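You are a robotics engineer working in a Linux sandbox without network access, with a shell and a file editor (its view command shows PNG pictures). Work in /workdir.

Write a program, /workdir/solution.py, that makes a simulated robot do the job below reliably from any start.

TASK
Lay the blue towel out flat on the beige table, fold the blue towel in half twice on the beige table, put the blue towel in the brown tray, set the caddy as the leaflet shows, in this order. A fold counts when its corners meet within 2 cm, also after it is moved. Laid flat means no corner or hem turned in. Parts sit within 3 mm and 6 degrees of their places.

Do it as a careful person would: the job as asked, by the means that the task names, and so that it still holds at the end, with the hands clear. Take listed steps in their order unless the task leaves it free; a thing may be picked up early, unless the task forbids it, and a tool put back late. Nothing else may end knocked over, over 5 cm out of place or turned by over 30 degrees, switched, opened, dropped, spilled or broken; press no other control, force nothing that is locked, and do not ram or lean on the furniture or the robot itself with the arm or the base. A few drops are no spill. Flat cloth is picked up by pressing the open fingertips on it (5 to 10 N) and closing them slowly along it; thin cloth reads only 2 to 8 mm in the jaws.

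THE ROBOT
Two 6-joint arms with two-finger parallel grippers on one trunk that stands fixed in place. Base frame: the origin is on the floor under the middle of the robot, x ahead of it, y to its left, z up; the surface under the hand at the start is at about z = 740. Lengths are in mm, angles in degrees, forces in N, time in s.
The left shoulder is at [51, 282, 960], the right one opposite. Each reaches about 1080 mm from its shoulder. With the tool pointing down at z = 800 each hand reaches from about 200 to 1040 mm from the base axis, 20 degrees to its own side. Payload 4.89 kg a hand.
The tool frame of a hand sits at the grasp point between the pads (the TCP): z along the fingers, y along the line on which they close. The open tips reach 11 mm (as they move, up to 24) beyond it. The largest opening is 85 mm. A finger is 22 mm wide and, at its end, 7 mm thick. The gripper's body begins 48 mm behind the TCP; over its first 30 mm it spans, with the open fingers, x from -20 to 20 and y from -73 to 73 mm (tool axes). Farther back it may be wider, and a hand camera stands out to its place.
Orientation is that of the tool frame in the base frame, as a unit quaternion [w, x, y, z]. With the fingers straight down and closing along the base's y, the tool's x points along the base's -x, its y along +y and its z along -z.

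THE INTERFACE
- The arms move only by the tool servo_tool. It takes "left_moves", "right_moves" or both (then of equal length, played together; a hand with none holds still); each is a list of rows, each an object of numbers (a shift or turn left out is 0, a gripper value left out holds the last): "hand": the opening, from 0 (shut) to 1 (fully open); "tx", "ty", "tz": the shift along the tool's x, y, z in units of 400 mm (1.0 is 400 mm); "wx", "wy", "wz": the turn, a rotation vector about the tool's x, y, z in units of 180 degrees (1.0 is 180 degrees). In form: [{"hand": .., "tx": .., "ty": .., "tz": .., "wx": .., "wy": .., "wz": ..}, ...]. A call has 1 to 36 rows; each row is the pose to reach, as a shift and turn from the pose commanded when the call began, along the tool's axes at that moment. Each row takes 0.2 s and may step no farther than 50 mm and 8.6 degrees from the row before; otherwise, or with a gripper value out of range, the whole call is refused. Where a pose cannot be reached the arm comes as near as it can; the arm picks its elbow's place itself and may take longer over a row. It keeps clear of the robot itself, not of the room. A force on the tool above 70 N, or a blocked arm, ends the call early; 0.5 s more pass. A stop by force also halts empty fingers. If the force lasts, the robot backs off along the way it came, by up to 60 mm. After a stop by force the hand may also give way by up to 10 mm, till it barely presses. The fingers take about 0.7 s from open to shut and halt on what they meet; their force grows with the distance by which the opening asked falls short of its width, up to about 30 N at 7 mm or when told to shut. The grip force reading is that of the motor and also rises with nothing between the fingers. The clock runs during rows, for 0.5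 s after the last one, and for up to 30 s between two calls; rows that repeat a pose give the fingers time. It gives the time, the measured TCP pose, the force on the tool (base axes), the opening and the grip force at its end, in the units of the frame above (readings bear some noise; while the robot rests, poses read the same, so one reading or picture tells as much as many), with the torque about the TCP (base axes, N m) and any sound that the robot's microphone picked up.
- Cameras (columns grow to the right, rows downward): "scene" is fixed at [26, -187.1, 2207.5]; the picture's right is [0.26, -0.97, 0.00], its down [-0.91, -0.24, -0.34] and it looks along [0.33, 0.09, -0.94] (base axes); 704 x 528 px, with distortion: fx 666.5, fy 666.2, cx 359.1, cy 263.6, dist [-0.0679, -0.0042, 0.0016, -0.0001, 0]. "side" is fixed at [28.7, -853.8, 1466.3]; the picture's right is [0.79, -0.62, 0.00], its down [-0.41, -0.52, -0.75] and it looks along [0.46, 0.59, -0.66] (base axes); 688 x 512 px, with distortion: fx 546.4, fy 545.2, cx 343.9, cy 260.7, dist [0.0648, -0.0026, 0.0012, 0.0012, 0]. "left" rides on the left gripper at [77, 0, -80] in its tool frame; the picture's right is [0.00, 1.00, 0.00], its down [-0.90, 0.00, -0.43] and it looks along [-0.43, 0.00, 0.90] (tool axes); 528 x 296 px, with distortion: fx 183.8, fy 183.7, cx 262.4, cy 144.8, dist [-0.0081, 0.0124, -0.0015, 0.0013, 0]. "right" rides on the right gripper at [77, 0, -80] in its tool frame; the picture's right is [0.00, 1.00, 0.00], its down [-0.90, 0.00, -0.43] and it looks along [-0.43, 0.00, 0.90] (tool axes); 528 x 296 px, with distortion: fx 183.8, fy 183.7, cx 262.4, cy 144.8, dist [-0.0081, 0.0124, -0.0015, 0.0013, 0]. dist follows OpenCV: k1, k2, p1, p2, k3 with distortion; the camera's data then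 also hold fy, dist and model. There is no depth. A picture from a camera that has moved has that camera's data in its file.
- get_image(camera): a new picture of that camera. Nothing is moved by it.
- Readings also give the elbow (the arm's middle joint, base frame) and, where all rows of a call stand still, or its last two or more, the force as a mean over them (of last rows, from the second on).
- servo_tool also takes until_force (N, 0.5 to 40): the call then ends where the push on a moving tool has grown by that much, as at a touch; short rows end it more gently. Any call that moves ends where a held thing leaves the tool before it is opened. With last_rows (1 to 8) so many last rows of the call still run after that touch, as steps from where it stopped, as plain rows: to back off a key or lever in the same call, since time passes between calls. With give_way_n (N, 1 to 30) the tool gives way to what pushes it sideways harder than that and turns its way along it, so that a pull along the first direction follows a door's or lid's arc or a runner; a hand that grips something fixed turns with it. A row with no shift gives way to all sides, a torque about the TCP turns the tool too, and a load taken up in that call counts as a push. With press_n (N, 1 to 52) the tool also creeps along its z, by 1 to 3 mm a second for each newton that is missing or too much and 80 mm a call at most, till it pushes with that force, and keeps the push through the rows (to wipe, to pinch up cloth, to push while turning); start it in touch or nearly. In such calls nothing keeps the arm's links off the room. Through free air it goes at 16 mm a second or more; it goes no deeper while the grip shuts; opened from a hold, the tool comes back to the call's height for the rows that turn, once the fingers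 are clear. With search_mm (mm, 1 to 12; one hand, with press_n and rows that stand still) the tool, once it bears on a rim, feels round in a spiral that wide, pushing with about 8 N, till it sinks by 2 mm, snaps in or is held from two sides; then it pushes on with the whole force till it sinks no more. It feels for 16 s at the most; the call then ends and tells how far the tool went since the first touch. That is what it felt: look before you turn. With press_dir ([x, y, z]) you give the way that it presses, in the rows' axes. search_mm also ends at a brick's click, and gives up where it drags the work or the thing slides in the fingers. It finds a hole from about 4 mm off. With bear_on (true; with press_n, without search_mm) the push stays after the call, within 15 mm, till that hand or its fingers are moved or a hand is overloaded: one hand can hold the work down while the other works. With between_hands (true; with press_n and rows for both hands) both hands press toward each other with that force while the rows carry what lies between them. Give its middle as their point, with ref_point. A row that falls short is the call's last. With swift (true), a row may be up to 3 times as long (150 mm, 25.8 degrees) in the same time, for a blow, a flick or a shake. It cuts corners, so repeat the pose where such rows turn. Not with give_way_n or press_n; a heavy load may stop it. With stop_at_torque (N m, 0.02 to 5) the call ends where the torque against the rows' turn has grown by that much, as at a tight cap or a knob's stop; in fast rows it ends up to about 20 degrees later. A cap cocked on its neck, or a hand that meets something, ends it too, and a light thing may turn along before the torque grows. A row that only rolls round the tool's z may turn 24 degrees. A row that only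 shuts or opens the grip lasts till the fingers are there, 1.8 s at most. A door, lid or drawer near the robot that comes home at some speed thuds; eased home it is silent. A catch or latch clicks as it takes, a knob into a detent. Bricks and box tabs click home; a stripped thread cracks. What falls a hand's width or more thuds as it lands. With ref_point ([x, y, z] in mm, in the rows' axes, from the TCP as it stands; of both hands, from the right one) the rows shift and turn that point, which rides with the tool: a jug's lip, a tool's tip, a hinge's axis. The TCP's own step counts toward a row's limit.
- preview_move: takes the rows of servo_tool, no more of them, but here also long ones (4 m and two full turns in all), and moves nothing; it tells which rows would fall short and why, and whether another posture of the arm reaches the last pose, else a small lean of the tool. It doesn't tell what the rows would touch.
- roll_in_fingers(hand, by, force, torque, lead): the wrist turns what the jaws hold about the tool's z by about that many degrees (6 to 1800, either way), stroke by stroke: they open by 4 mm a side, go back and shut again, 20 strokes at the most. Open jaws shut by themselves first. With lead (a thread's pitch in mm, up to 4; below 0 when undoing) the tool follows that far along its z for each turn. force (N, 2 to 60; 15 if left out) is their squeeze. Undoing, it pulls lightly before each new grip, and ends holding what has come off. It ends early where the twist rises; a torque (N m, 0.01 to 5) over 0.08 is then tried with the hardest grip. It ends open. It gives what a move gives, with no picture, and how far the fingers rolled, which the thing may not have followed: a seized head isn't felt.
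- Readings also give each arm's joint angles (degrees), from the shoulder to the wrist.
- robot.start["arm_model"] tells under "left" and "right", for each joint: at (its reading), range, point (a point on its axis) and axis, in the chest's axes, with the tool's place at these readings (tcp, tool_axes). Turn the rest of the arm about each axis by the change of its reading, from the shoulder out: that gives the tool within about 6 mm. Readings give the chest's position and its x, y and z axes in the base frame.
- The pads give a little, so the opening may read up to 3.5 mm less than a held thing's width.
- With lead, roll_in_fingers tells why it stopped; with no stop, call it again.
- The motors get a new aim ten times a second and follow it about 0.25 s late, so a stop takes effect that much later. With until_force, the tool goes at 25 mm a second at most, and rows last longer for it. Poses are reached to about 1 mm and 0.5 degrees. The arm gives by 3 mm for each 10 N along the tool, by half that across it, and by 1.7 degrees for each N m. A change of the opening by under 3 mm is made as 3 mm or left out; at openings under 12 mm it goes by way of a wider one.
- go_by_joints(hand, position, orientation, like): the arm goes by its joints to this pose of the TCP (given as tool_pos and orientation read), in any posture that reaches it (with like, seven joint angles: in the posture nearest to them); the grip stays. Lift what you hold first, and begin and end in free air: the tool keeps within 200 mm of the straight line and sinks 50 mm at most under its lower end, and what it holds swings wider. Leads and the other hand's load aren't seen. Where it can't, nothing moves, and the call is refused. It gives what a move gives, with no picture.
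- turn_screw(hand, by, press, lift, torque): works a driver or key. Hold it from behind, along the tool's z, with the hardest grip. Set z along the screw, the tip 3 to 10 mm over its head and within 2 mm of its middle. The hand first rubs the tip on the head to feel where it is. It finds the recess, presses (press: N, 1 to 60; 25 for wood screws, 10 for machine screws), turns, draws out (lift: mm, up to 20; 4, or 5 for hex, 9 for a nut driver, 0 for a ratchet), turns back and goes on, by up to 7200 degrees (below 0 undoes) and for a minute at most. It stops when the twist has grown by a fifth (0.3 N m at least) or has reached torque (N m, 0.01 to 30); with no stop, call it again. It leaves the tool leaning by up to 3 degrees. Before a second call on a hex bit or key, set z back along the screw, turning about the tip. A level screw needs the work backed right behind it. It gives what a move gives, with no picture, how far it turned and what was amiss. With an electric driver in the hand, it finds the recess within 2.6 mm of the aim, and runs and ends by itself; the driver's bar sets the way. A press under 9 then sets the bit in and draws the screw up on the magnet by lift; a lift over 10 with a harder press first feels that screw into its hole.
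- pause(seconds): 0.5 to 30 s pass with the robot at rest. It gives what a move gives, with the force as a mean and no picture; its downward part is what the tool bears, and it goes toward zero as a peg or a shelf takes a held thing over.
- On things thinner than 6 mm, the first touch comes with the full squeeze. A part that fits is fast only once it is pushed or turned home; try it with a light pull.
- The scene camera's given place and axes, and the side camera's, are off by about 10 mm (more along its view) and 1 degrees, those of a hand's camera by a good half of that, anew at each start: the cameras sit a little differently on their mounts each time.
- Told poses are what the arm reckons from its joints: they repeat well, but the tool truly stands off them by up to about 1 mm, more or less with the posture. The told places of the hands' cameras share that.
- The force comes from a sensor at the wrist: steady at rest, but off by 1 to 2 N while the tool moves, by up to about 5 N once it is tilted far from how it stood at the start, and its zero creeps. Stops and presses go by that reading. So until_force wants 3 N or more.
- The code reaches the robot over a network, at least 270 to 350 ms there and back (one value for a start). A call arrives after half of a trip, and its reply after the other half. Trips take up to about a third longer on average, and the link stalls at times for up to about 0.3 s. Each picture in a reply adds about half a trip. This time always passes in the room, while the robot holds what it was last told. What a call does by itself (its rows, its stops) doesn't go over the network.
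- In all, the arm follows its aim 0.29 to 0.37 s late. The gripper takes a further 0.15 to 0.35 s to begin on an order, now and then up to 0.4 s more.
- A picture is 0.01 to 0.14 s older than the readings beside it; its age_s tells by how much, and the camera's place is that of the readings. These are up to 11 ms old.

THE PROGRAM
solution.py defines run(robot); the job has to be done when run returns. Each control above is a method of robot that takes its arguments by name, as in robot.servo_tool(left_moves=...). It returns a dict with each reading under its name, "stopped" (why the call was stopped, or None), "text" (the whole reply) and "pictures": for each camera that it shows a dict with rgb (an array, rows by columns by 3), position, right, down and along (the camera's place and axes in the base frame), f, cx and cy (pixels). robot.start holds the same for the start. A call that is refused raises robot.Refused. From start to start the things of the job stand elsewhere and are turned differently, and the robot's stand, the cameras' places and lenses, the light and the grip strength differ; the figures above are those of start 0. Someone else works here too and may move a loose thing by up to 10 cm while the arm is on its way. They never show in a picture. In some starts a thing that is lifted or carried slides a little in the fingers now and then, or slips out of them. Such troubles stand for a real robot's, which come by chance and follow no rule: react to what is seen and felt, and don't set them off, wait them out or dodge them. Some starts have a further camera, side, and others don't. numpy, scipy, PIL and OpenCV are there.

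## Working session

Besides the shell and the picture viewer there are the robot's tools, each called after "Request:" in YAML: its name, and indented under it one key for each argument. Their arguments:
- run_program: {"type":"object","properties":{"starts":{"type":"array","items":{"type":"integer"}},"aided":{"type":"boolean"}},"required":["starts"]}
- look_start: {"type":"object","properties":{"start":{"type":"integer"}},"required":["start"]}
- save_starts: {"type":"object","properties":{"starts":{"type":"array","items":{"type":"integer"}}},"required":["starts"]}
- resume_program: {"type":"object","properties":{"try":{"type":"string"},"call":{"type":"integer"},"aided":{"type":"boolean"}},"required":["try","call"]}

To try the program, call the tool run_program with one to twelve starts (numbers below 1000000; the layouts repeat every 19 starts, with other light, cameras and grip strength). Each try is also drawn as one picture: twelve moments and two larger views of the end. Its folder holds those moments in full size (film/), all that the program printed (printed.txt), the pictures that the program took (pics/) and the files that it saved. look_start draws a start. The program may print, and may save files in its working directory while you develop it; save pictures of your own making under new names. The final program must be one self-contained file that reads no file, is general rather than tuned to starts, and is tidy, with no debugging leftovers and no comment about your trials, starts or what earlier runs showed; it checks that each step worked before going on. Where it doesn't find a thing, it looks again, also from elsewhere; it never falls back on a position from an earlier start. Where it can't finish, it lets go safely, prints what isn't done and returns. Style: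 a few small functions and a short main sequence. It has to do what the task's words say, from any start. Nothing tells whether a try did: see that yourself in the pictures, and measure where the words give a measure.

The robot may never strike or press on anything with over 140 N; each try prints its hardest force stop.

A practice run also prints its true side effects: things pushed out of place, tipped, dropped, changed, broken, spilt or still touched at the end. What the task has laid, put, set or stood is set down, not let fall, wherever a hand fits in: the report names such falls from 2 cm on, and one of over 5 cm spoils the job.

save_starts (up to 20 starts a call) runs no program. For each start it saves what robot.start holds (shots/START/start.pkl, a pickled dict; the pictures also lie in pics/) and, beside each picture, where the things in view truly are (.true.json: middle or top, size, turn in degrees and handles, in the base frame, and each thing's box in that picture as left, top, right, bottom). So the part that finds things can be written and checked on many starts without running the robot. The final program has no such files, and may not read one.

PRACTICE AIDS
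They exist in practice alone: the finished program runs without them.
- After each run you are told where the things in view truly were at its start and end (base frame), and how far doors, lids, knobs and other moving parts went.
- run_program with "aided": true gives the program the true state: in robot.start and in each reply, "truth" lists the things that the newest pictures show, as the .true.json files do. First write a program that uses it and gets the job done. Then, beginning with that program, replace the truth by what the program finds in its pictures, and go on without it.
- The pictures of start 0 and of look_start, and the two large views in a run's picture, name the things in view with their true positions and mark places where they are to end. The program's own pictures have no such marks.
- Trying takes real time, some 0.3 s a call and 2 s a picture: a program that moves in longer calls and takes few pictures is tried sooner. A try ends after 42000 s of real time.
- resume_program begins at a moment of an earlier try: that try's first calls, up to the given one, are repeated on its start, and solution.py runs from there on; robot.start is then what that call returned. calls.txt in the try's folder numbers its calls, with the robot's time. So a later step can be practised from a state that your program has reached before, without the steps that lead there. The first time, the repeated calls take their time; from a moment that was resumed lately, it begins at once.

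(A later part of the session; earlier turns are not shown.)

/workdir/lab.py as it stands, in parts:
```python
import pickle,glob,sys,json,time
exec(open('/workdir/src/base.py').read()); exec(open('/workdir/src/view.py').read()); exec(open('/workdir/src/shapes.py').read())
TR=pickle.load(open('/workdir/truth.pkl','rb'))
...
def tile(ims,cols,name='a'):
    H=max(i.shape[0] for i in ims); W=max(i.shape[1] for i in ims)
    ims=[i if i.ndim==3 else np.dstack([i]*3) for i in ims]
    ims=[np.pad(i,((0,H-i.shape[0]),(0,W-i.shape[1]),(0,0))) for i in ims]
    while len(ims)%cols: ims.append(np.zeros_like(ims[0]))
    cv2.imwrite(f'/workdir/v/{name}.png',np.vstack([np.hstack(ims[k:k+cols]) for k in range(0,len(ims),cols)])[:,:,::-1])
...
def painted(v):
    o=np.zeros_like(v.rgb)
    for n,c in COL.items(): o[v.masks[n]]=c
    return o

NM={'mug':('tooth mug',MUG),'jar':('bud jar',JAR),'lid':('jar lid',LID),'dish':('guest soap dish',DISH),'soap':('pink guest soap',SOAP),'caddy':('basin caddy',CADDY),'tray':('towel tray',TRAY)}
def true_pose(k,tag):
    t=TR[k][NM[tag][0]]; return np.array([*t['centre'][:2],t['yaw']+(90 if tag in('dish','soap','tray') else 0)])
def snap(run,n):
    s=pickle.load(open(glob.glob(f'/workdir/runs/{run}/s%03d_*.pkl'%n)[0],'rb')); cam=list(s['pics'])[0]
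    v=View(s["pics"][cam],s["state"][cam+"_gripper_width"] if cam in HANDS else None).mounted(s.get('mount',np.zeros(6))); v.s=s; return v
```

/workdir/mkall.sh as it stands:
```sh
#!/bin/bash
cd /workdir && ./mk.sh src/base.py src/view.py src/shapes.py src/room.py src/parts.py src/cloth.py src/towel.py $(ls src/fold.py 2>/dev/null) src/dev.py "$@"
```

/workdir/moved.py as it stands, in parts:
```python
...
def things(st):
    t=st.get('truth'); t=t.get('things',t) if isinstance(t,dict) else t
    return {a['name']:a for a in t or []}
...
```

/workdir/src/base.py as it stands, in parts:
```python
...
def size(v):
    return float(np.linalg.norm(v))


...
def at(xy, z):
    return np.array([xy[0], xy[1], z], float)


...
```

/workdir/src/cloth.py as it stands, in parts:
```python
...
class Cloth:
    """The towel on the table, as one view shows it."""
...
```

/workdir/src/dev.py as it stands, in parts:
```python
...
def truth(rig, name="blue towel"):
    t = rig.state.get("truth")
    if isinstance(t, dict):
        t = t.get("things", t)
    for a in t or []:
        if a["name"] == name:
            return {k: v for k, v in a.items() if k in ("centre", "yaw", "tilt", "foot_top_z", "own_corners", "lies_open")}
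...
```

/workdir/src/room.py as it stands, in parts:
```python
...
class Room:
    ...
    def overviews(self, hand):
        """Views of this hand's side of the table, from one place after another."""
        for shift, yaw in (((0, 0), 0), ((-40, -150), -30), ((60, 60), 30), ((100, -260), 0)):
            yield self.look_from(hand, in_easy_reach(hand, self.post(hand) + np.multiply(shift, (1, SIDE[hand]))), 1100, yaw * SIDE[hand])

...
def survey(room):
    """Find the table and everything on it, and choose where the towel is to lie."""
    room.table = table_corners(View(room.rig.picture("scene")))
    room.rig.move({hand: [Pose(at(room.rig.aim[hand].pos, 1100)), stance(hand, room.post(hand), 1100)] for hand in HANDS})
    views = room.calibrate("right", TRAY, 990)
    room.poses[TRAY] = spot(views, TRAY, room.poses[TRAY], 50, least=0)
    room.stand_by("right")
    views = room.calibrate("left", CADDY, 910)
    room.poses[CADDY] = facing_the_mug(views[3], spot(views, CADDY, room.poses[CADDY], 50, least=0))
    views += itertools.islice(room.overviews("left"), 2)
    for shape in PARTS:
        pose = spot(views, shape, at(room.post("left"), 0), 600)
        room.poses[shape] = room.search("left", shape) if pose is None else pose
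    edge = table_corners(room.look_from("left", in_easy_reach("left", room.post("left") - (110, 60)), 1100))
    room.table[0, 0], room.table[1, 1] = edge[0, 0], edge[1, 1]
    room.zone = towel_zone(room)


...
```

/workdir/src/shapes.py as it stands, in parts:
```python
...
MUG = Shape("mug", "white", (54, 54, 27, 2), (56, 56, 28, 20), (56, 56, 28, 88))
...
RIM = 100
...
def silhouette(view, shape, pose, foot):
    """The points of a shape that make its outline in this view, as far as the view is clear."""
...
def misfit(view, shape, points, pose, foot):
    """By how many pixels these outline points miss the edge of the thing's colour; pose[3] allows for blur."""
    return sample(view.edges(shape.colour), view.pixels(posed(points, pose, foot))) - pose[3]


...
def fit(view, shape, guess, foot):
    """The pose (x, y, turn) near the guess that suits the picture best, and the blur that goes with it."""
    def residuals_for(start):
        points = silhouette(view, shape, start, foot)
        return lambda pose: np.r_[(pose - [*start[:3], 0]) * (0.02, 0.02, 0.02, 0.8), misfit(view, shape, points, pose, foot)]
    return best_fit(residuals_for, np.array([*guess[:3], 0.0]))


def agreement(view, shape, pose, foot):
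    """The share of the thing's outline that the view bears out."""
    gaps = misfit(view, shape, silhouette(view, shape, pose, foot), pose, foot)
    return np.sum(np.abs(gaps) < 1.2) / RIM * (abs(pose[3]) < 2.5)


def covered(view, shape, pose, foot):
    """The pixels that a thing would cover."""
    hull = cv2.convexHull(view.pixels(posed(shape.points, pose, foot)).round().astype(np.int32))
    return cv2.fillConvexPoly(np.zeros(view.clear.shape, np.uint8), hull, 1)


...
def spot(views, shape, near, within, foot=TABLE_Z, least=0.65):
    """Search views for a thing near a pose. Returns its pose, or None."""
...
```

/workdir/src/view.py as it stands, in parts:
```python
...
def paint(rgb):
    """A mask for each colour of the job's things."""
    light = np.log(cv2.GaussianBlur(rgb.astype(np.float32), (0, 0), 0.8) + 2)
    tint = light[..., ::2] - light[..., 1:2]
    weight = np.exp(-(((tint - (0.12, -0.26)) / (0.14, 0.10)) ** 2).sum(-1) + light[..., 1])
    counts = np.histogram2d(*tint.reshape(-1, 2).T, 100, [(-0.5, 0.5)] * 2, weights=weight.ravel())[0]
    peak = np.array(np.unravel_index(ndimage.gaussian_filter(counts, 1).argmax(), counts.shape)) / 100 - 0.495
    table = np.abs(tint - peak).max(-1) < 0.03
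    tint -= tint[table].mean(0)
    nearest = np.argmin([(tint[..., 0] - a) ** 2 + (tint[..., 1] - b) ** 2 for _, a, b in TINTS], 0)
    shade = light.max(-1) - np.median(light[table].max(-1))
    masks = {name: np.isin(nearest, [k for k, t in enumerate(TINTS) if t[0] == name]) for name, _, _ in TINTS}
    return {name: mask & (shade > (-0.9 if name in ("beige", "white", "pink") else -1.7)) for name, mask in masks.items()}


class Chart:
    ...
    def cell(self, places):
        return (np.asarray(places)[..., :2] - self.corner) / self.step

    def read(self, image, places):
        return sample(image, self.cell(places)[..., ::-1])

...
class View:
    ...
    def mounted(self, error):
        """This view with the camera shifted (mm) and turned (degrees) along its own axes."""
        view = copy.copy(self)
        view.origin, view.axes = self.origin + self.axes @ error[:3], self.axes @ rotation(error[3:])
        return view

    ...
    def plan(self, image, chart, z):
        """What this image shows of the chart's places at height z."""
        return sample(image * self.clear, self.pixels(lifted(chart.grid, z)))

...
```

```bash
cd /workdir && python3 - <<'E'
import re
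s=open('src/shapes.py').read()
s=s.replace('''    gaps = misfit(view, shape, silhouette(view, shape, pose, foot), pose, foot)
    return np.sum(np.abs(gaps) < 1.2) / RIM * (abs(pose[3]) < 2.5)
''','''    gaps = misfit(view, shape, silhouette(view, shape, pose, foot), pose, foot)
    inside = covered(view, shape, pose, foot) * view.clear > 0
    likely = abs(pose[3]) < 2.5 and np.sum(view.masks[shape.colour] & inside) > 0.25 * inside.sum()
    return np.sum(np.abs(gaps) < 1.2) / RIM * likely
''')
open('src/shapes.py','w').write(s)
E
cat runs/012_start2/log.txt | cut -c1-150 | tail -32; cat > t.py <<'E'
from lab import *
run='012_start2'
tp=true_pose(2,'mug'); print(tp)
ims=[]
for n in range(6,30):
    try: v=snap(run,n)
    except IndexError: break
    p=fit(v,MUG,tp,740); q=spot([v],MUG,np.array([440,180,0.]),700,least=0)
    print(n,v.origin.round(),(p[:2]-tp[:2]).round(1),agreement(v,MUG,p,740),'| spot',q.round(),spot.share)
    if n in (11,12,13,14,15,16): ims+= [v.rgb,painted(v)]
tile(ims,4)
E
python3 t.py
```

```text
LOOK 1 search right t=5.6
LOOK 2 calibrate right t=5.6
LOOK 3 calibrate right t=10.1
LOOK 4 calibrate right t=13.2
LOOK 5 calibrate right t=16.5
LOOK 6 calibrate right t=20.1
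LOOK 7 search left t=25.7
LOOK 8 calibrate left t=25.7
LOOK 9 calibrate left t=30.4
LOOK 10 calibrate left t=33.6
LOOK 11 calibrate left t=36.8
LOOK 12 calibrate left t=40.3
LOOK 13 survey left t=44.6
LOOK 14 survey left t=47.4
LOOK 15 survey left t=52.0
SURVEY [[ 270. -935.]
 [ 980.  445.]] [ 450.  -203.3]
LOOK 16 parkingplace left t=54.7
LOOK 17 locate left t=57.6
LOOK 18 search left t=60.6
LOOK 19 search left t=63.5
LOOK 20 locate left t=66.7
LOOK 21 search left t=69.7
LOOK 22 search left t=72.7
LOOK 23 locate left t=75.9
LOOK 24 search left t=78.7
LOOK 25 search left t=81.6
LOOK 26 locate left t=84.8
LOOK 27 search left t=87.7
LOOK 28 search left t=90.6
TROUBLE the mug is not clearly seen
[ 517.  373. -138.]
6 [ 454. -632. 1120.] [0. 0.] 0.0 | spot [440. 180.   0.] [np.float64(0.0)]
7 [ 358.  115. 1180.] [-2.1 15.2] 0.67 | spot [454.  98. -48.] [np.float64(1.0)]
8 [ 358.  115. 1180.] [-2.2 14.7] 0.69 | spot [454.  98. -49.] [np.float64(1.0)]
9 [567. 219. 989.] [0. 0.] 0.0 | spot [ 538. -242.  -26.] [np.float64(0.0)]
10 [ 434.  236. 1072.] [-1.2 42.2] 0.0 | spot [453. 105. -37.] [np.float64(0.0)]
11 [532. 145. 989.] [-16.9   1.6] 0.0 | spot [ 753. -196.   72.] [np.float64(0.0)]
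12 [ 570.  110. 1040.] [-14.6   0.5] 0.0 | spot [446. 130. -79.] [np.float64(0.0)]
13 [ 365.  113. 1165.] [0.1 3.9] 0.67 | spot [460.  98.   9.] [np.float64(1.0)]
14 [ 334.   -1. 1166.] [-12.9  -4.1] 0.0 | spot [459.  94. -21.] [np.float64(0.96)]
15 [ 257.   55. 1164.] [0.3 3.5] 0.15 | spot [457.  95. -17.] [np.float64(0.78)]
16 [ 370.  134. 1166.] [0.  3.5] 0.66 | spot [460.  99.   5.] [np.float64(1.0)]
17 [391.  97. 973.] [-4.5 -0.5] 0.0 | spot [612. 194.  84.] [np.float64(0.0)]
18 [ 371.  133. 1164.] [0.3 3.4] 0.68 | spot [460.  98. -61.] [np.float64(0.97)]
19 [ 339.   19. 1165.] [-13.5  -3.7] 0.0 | spot [459.  94. -23.] [np.float64(1.0)]
20 [392.  97. 973.] [-18.5 -11.3] 0.0 | spot [867. -39.  -9.] [np.float64(0.0)]
21 [ 371.  132. 1165.] [0.2 3.9] 0.7 | spot [460.  99.   7.] [np.float64(1.0)]
22 [ 339.   18. 1165.] [-13.3  -2.9] 0.0 | spot [459.  94. -24.] [np.float64(1.0)]
23 [392.  97. 972.] [-19.9 -12.3] 0.0 | spot [618. 194. -54.] [np.float64(0.0)]
24 [ 370.  133. 1165.] [0.6 3.5] 0.66 | spot [460.  98.   9.] [np.float64(1.0)]
25 [ 339.   18. 1165.] [-11.5  -3. ] 0.0 | spot [459.  94. -24.] [np.float64(0.95)]
26 [392.  97. 973.] [-16.4  -8.3] 0.0 | spot [608. 188.  62.] [np.float64(0.0)]
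27 [ 371.  135. 1165.] [-0.1  3.7] 0.66 | spot [460.  99.   6.] [np.float64(1.0)]
28 [ 339.   19. 1165.] [-12.4  -3.4] 0.0 | spot [459.  94. -25.] [np.float64(1.0)]
```

View /workdir/v/a.png

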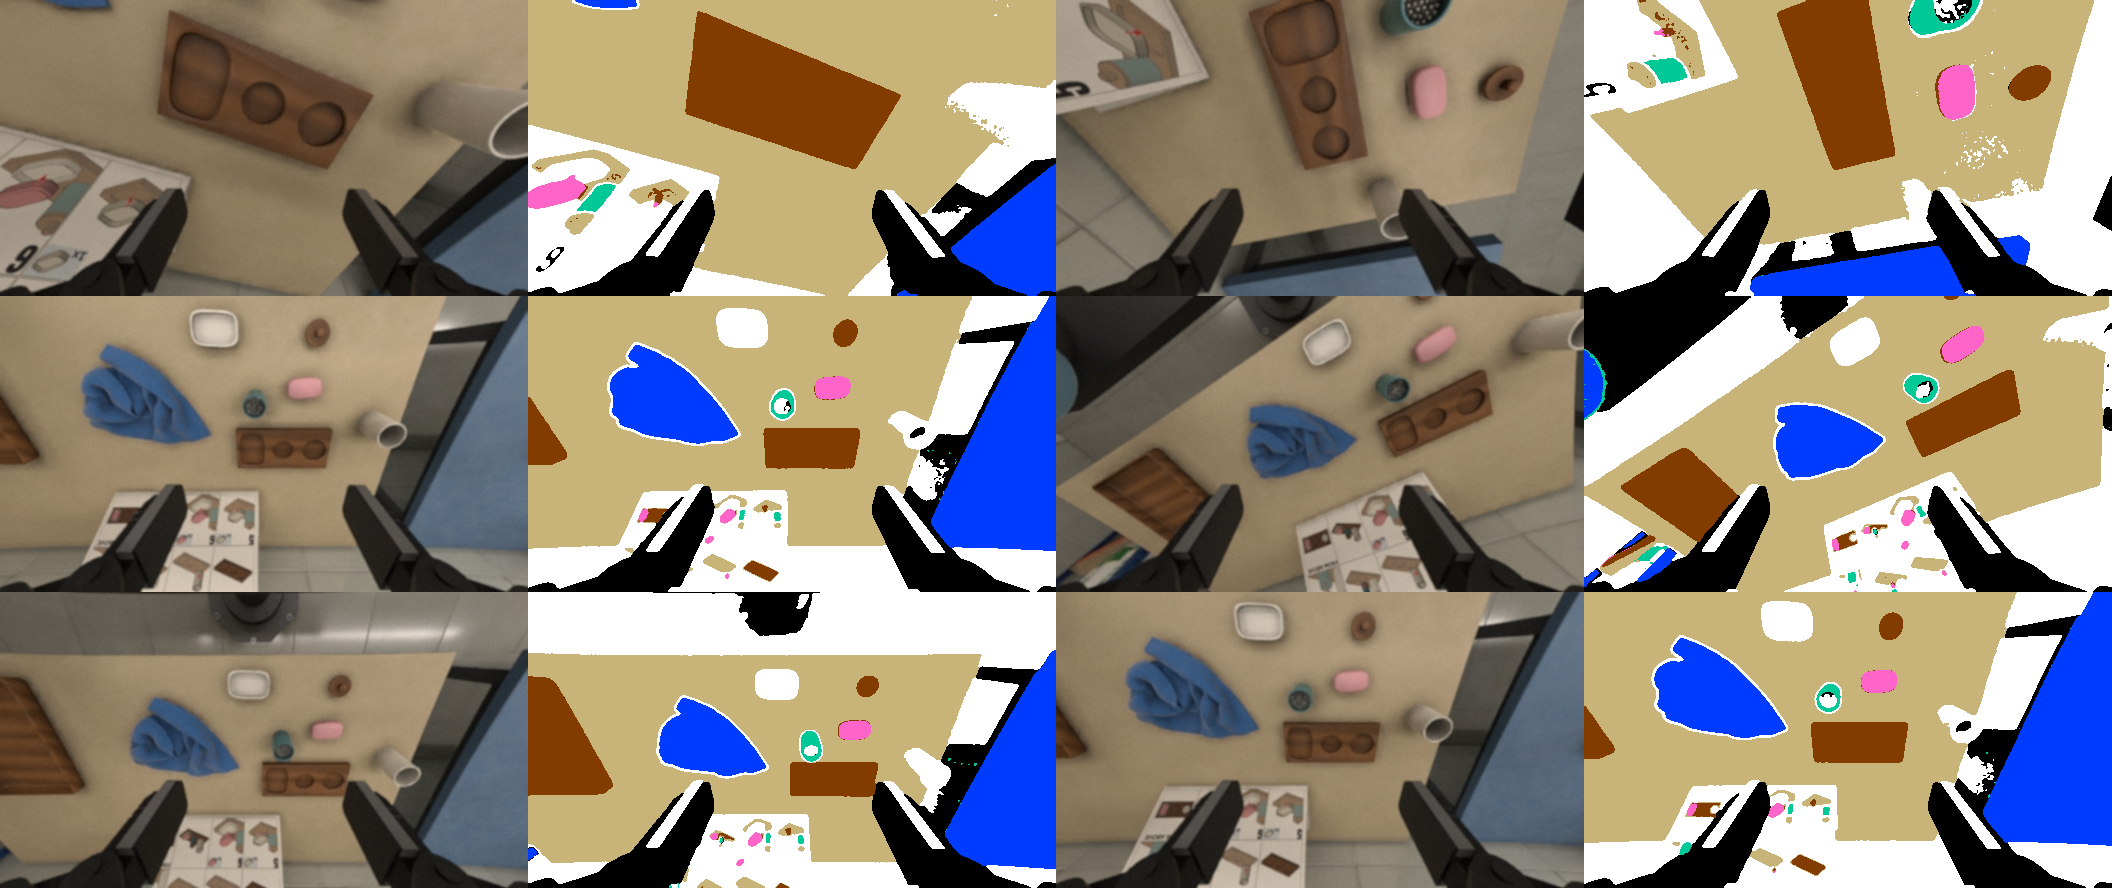

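```bash
cd /workdir && python3 - <<'E'
s=open('src/view.py').read()
s=s.replace('''    return {name: mask & (shade > (-0.9 if name in ("beige", "white", "pink") else -1.7)) for name, mask in masks.items()}
''','''    masks = {name: mask & (shade > (-0.9 if name in ("beige", "white", "pink") else -1.7)) for name, mask in masks.items()}
    masks["white"] &= ~ndimage.binary_dilation(ndimage.binary_opening(masks["teal"] | masks["blue"]), iterations=3)
    return masks
''')
s=s.replace('''"""A mask for each colour of the job's things."""''','''"""A mask for each colour of the job's things. The blur round teal and blue things doesn't count as white."""''')
open('src/view.py','w').write(s)
s=open('src/room.py').read()
s=s.replace("(((0, 0), 0), ((-40, -150), -30), ((60, 60), 30), ((100, -260), 0))","(((0, 0), 0), ((60, 210), 0), ((-40, -150), -30), ((100, -260), 0), ((40, 60), 30))")
s=s.replace('itertools.islice(room.overviews("left"), 2)','itertools.islice(room.overviews("left"), 3)')
open('src/room.py','w').write(s)
E
python3 t.py | cut -c1-120 | head -14
cat > t1.py <<'E'
from lab import *
for run in sorted(glob.glob('runs/01[012]_start*')):
    k=int(run.split('start')[1]); run=run[5:]
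    vs=[snap(run,n) for n in range(7,15)]
    m=vs[-1].s['mount']
    vs=[v.mounted(m) if not v.s['mount'].any() else v for v in vs]
    out=[]
    for tag in ('mug','jar','lid','dish','soap'):
        tp=true_pose(k,tag); p=spot(vs,NM[tag][1],at(vs[0].origin,0),600)
        out.append('%s %s %.2f'%(tag,p is not None and round(size(p[:2]-tp[:2]),1),sum(spot.share)))
    print(run,*out,sep=' | ')
E
time python3 t1.py
```

```text
[ 517.  373. -138.]
6 [ 454. -632. 1120.] [0. 0.] 0.0 | spot [440. 180.   0.] [np.float64(0.0)]
7 [ 358.  115. 1180.] [-2.1 15.2] 0.67 | spot [ 739. -397.    5.] [np.float64(0.0)]
8 [ 358.  115. 1180.] [-2.2 14.7] 0.69 | spot [ 753. -396.    5.] [np.float64(0.0)]
9 [567. 219. 989.] [0. 0.] 0.0 | spot [ 497. -366.  -53.] [np.float64(0.0)]
10 [ 434.  236. 1072.] [-1.2 42.2] 0.0 | spot [ 465. -320.  -10.] [np.float64(0.0)]
11 [532. 145. 989.] [-16.9   1.6] 0.0 | spot [ 753. -196.   72.] [np.float64(0.0)]
12 [ 570.  110. 1040.] [-14.6   0.5] 0.0 | spot [431. 153. -32.] [np.float64(0.0)]
13 [ 365.  113. 1165.] [0.1 3.9] 0.67 | spot [462.  93. -52.] [np.float64(0.0)]
14 [ 334.   -1. 1166.] [-12.9  -4.1] 0.0 | spot [328.  30.  57.] [np.float64(0.62)]
15 [ 257.   55. 1164.] [0.3 3.5] 0.15 | spot [316.  13.  66.] [np.float64(0.5)]
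16 [ 370.  134. 1166.] [0.  3.5] 0.66 | spot [ 596. -249.   -8.] [np.float64(0.0)]
17 [391.  97. 973.] [-4.5 -0.5] 0.0 | spot [895. 120.  69.] [np.float64(0.0)]
18 [ 371.  133. 1164.] [0.3 3.4] 0.68 | spot [ 757. -298.   16.] [np.float64(0.0)]
010_start14 | mug 2.8 2.74 | jar 1.5 3.00 | lid 1.7 3.00 | dish 1.4 3.00 | soap 0.9 3.00
010_start17 | mug 0.2 3.00 | jar 0.7 3.00 | lid 1.3 3.00 | dish 1.2 2.95 | soap 1.1 3.00
010_start18 | mug 1.6 3.00 | jar 0.2 3.00 | lid 0.4 3.00 | dish 0.8 3.00 | soap 0.6 3.00
011_start14 | mug 3.2 2.80 | jar 1.4 3.00 | lid 1.7 3.00 | dish 1.5 3.00 | soap 1.1 3.00
011_start17 | mug 0.8 3.00 | jar 0.3 3.00 | lid 0.4 3.00 | dish 0.7 2.94 | soap 0.4 3.00
011_start18 | mug 1.2 3.00 | jar 0.2 3.00 | lid 1.4 3.00 | dish 0.9 3.00 | soap 0.8 3.00
011_start5 | mug 2.4 2.53 | jar 1.8 3.00 | lid 0.7 3.00 | dish 0.8 3.00 | soap 0.8 3.00
012_start10 | mug 1.7 3.00 | jar 0.4 3.00 | lid 0.6 3.00 | dish 0.4 3.00 | soap 1.0 3.00
012_start12 | mug 0.9 3.00 | jar 0.5 3.00 | lid 0.9 3.00 | dish 0.8 3.00 | soap 0.4 3.00
012_start2 | mug False 0.73 | jar 1.0 3.00 | lid 1.8 3.00 | dish 1.2 3.00 | soap 0.5 3.00
012_start4 | mug 1.8 3.00 | jar 1.0 3.00 | lid 1.0 3.00 | dish 0.4 3.00 | soap 0.6 3.00
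012_start7 | mug 2.4 2.77 | jar 1.9 3.00 | lid 1.8 3.00 | dish 1.6 3.00 | soap 0.6 3.00
012_start8 | mug 0.7 3.00 | jar 1.9 3.00 | lid 0.6 3.00 | dish 1.1 3.00 | soap 0.9 3.00
real	0m36.282s
user	0m36.151s
sys	0m0.320s
```

```bash
cd /workdir && cat > labc.py <<'E'
from lab import *
import types
for f in ('room','parts','cloth'): exec(open('/workdir/src/%s.py'%f).read())
def cloth_of(run,n,z=744):
    v=snap(run,n); room=types.SimpleNamespace(zone=v.s['zone'],table=v.s['table']); c=Cloth(room,v,z)
    t=v.s['state'].get('truth'); t=t.get('things',t) if isinstance(t,dict) else t
    c.truth=next((a for a in t or [] if a['name']=='blue towel'),None)
    return c
def plan_rgb(c,zoom=2,pad=15):
    im=np.dstack([c.view.plan(c.view.rgb[...,k].astype(np.float32),c.chart,c.z) for k in range(3)])
    lo=np.maximum(c.chart.cell(c.points.min(0)).astype(int)-pad,0); hi=c.chart.cell(c.points.max(0)).astype(int)+pad
    im=im[lo[0]:hi[0],lo[1]:hi[1]]; im=np.clip(im*200/np.percentile(im,90),0,255).astype(np.uint8)
    im=cv2.resize(im,None,fx=zoom,fy=zoom,interpolation=cv2.INTER_CUBIC)
    def px(p): q=(c.chart.cell(p)-lo+0.5)*zoom; return (int(q[1]),int(q[0]))
    return im,px
E
cat > t.py <<'E'
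from labc import *
ims=[]
for run,n in (('012_start8',38),('012_start8',45),('012_start12',31),('012_start10',38)):
    c=cloth_of(run,n); im,px=plan_rgb(c,3)
    for p in c.outline: cv2.circle(im,px(p),0,(255,0,0),-1)
    for p in c.truth['own_corners']: cv2.circle(im,px(p),3,(255,255,0),-1)
    ims.append(im)
tile(ims,2)
E
python3 t.py
```

```text
(no output)
```

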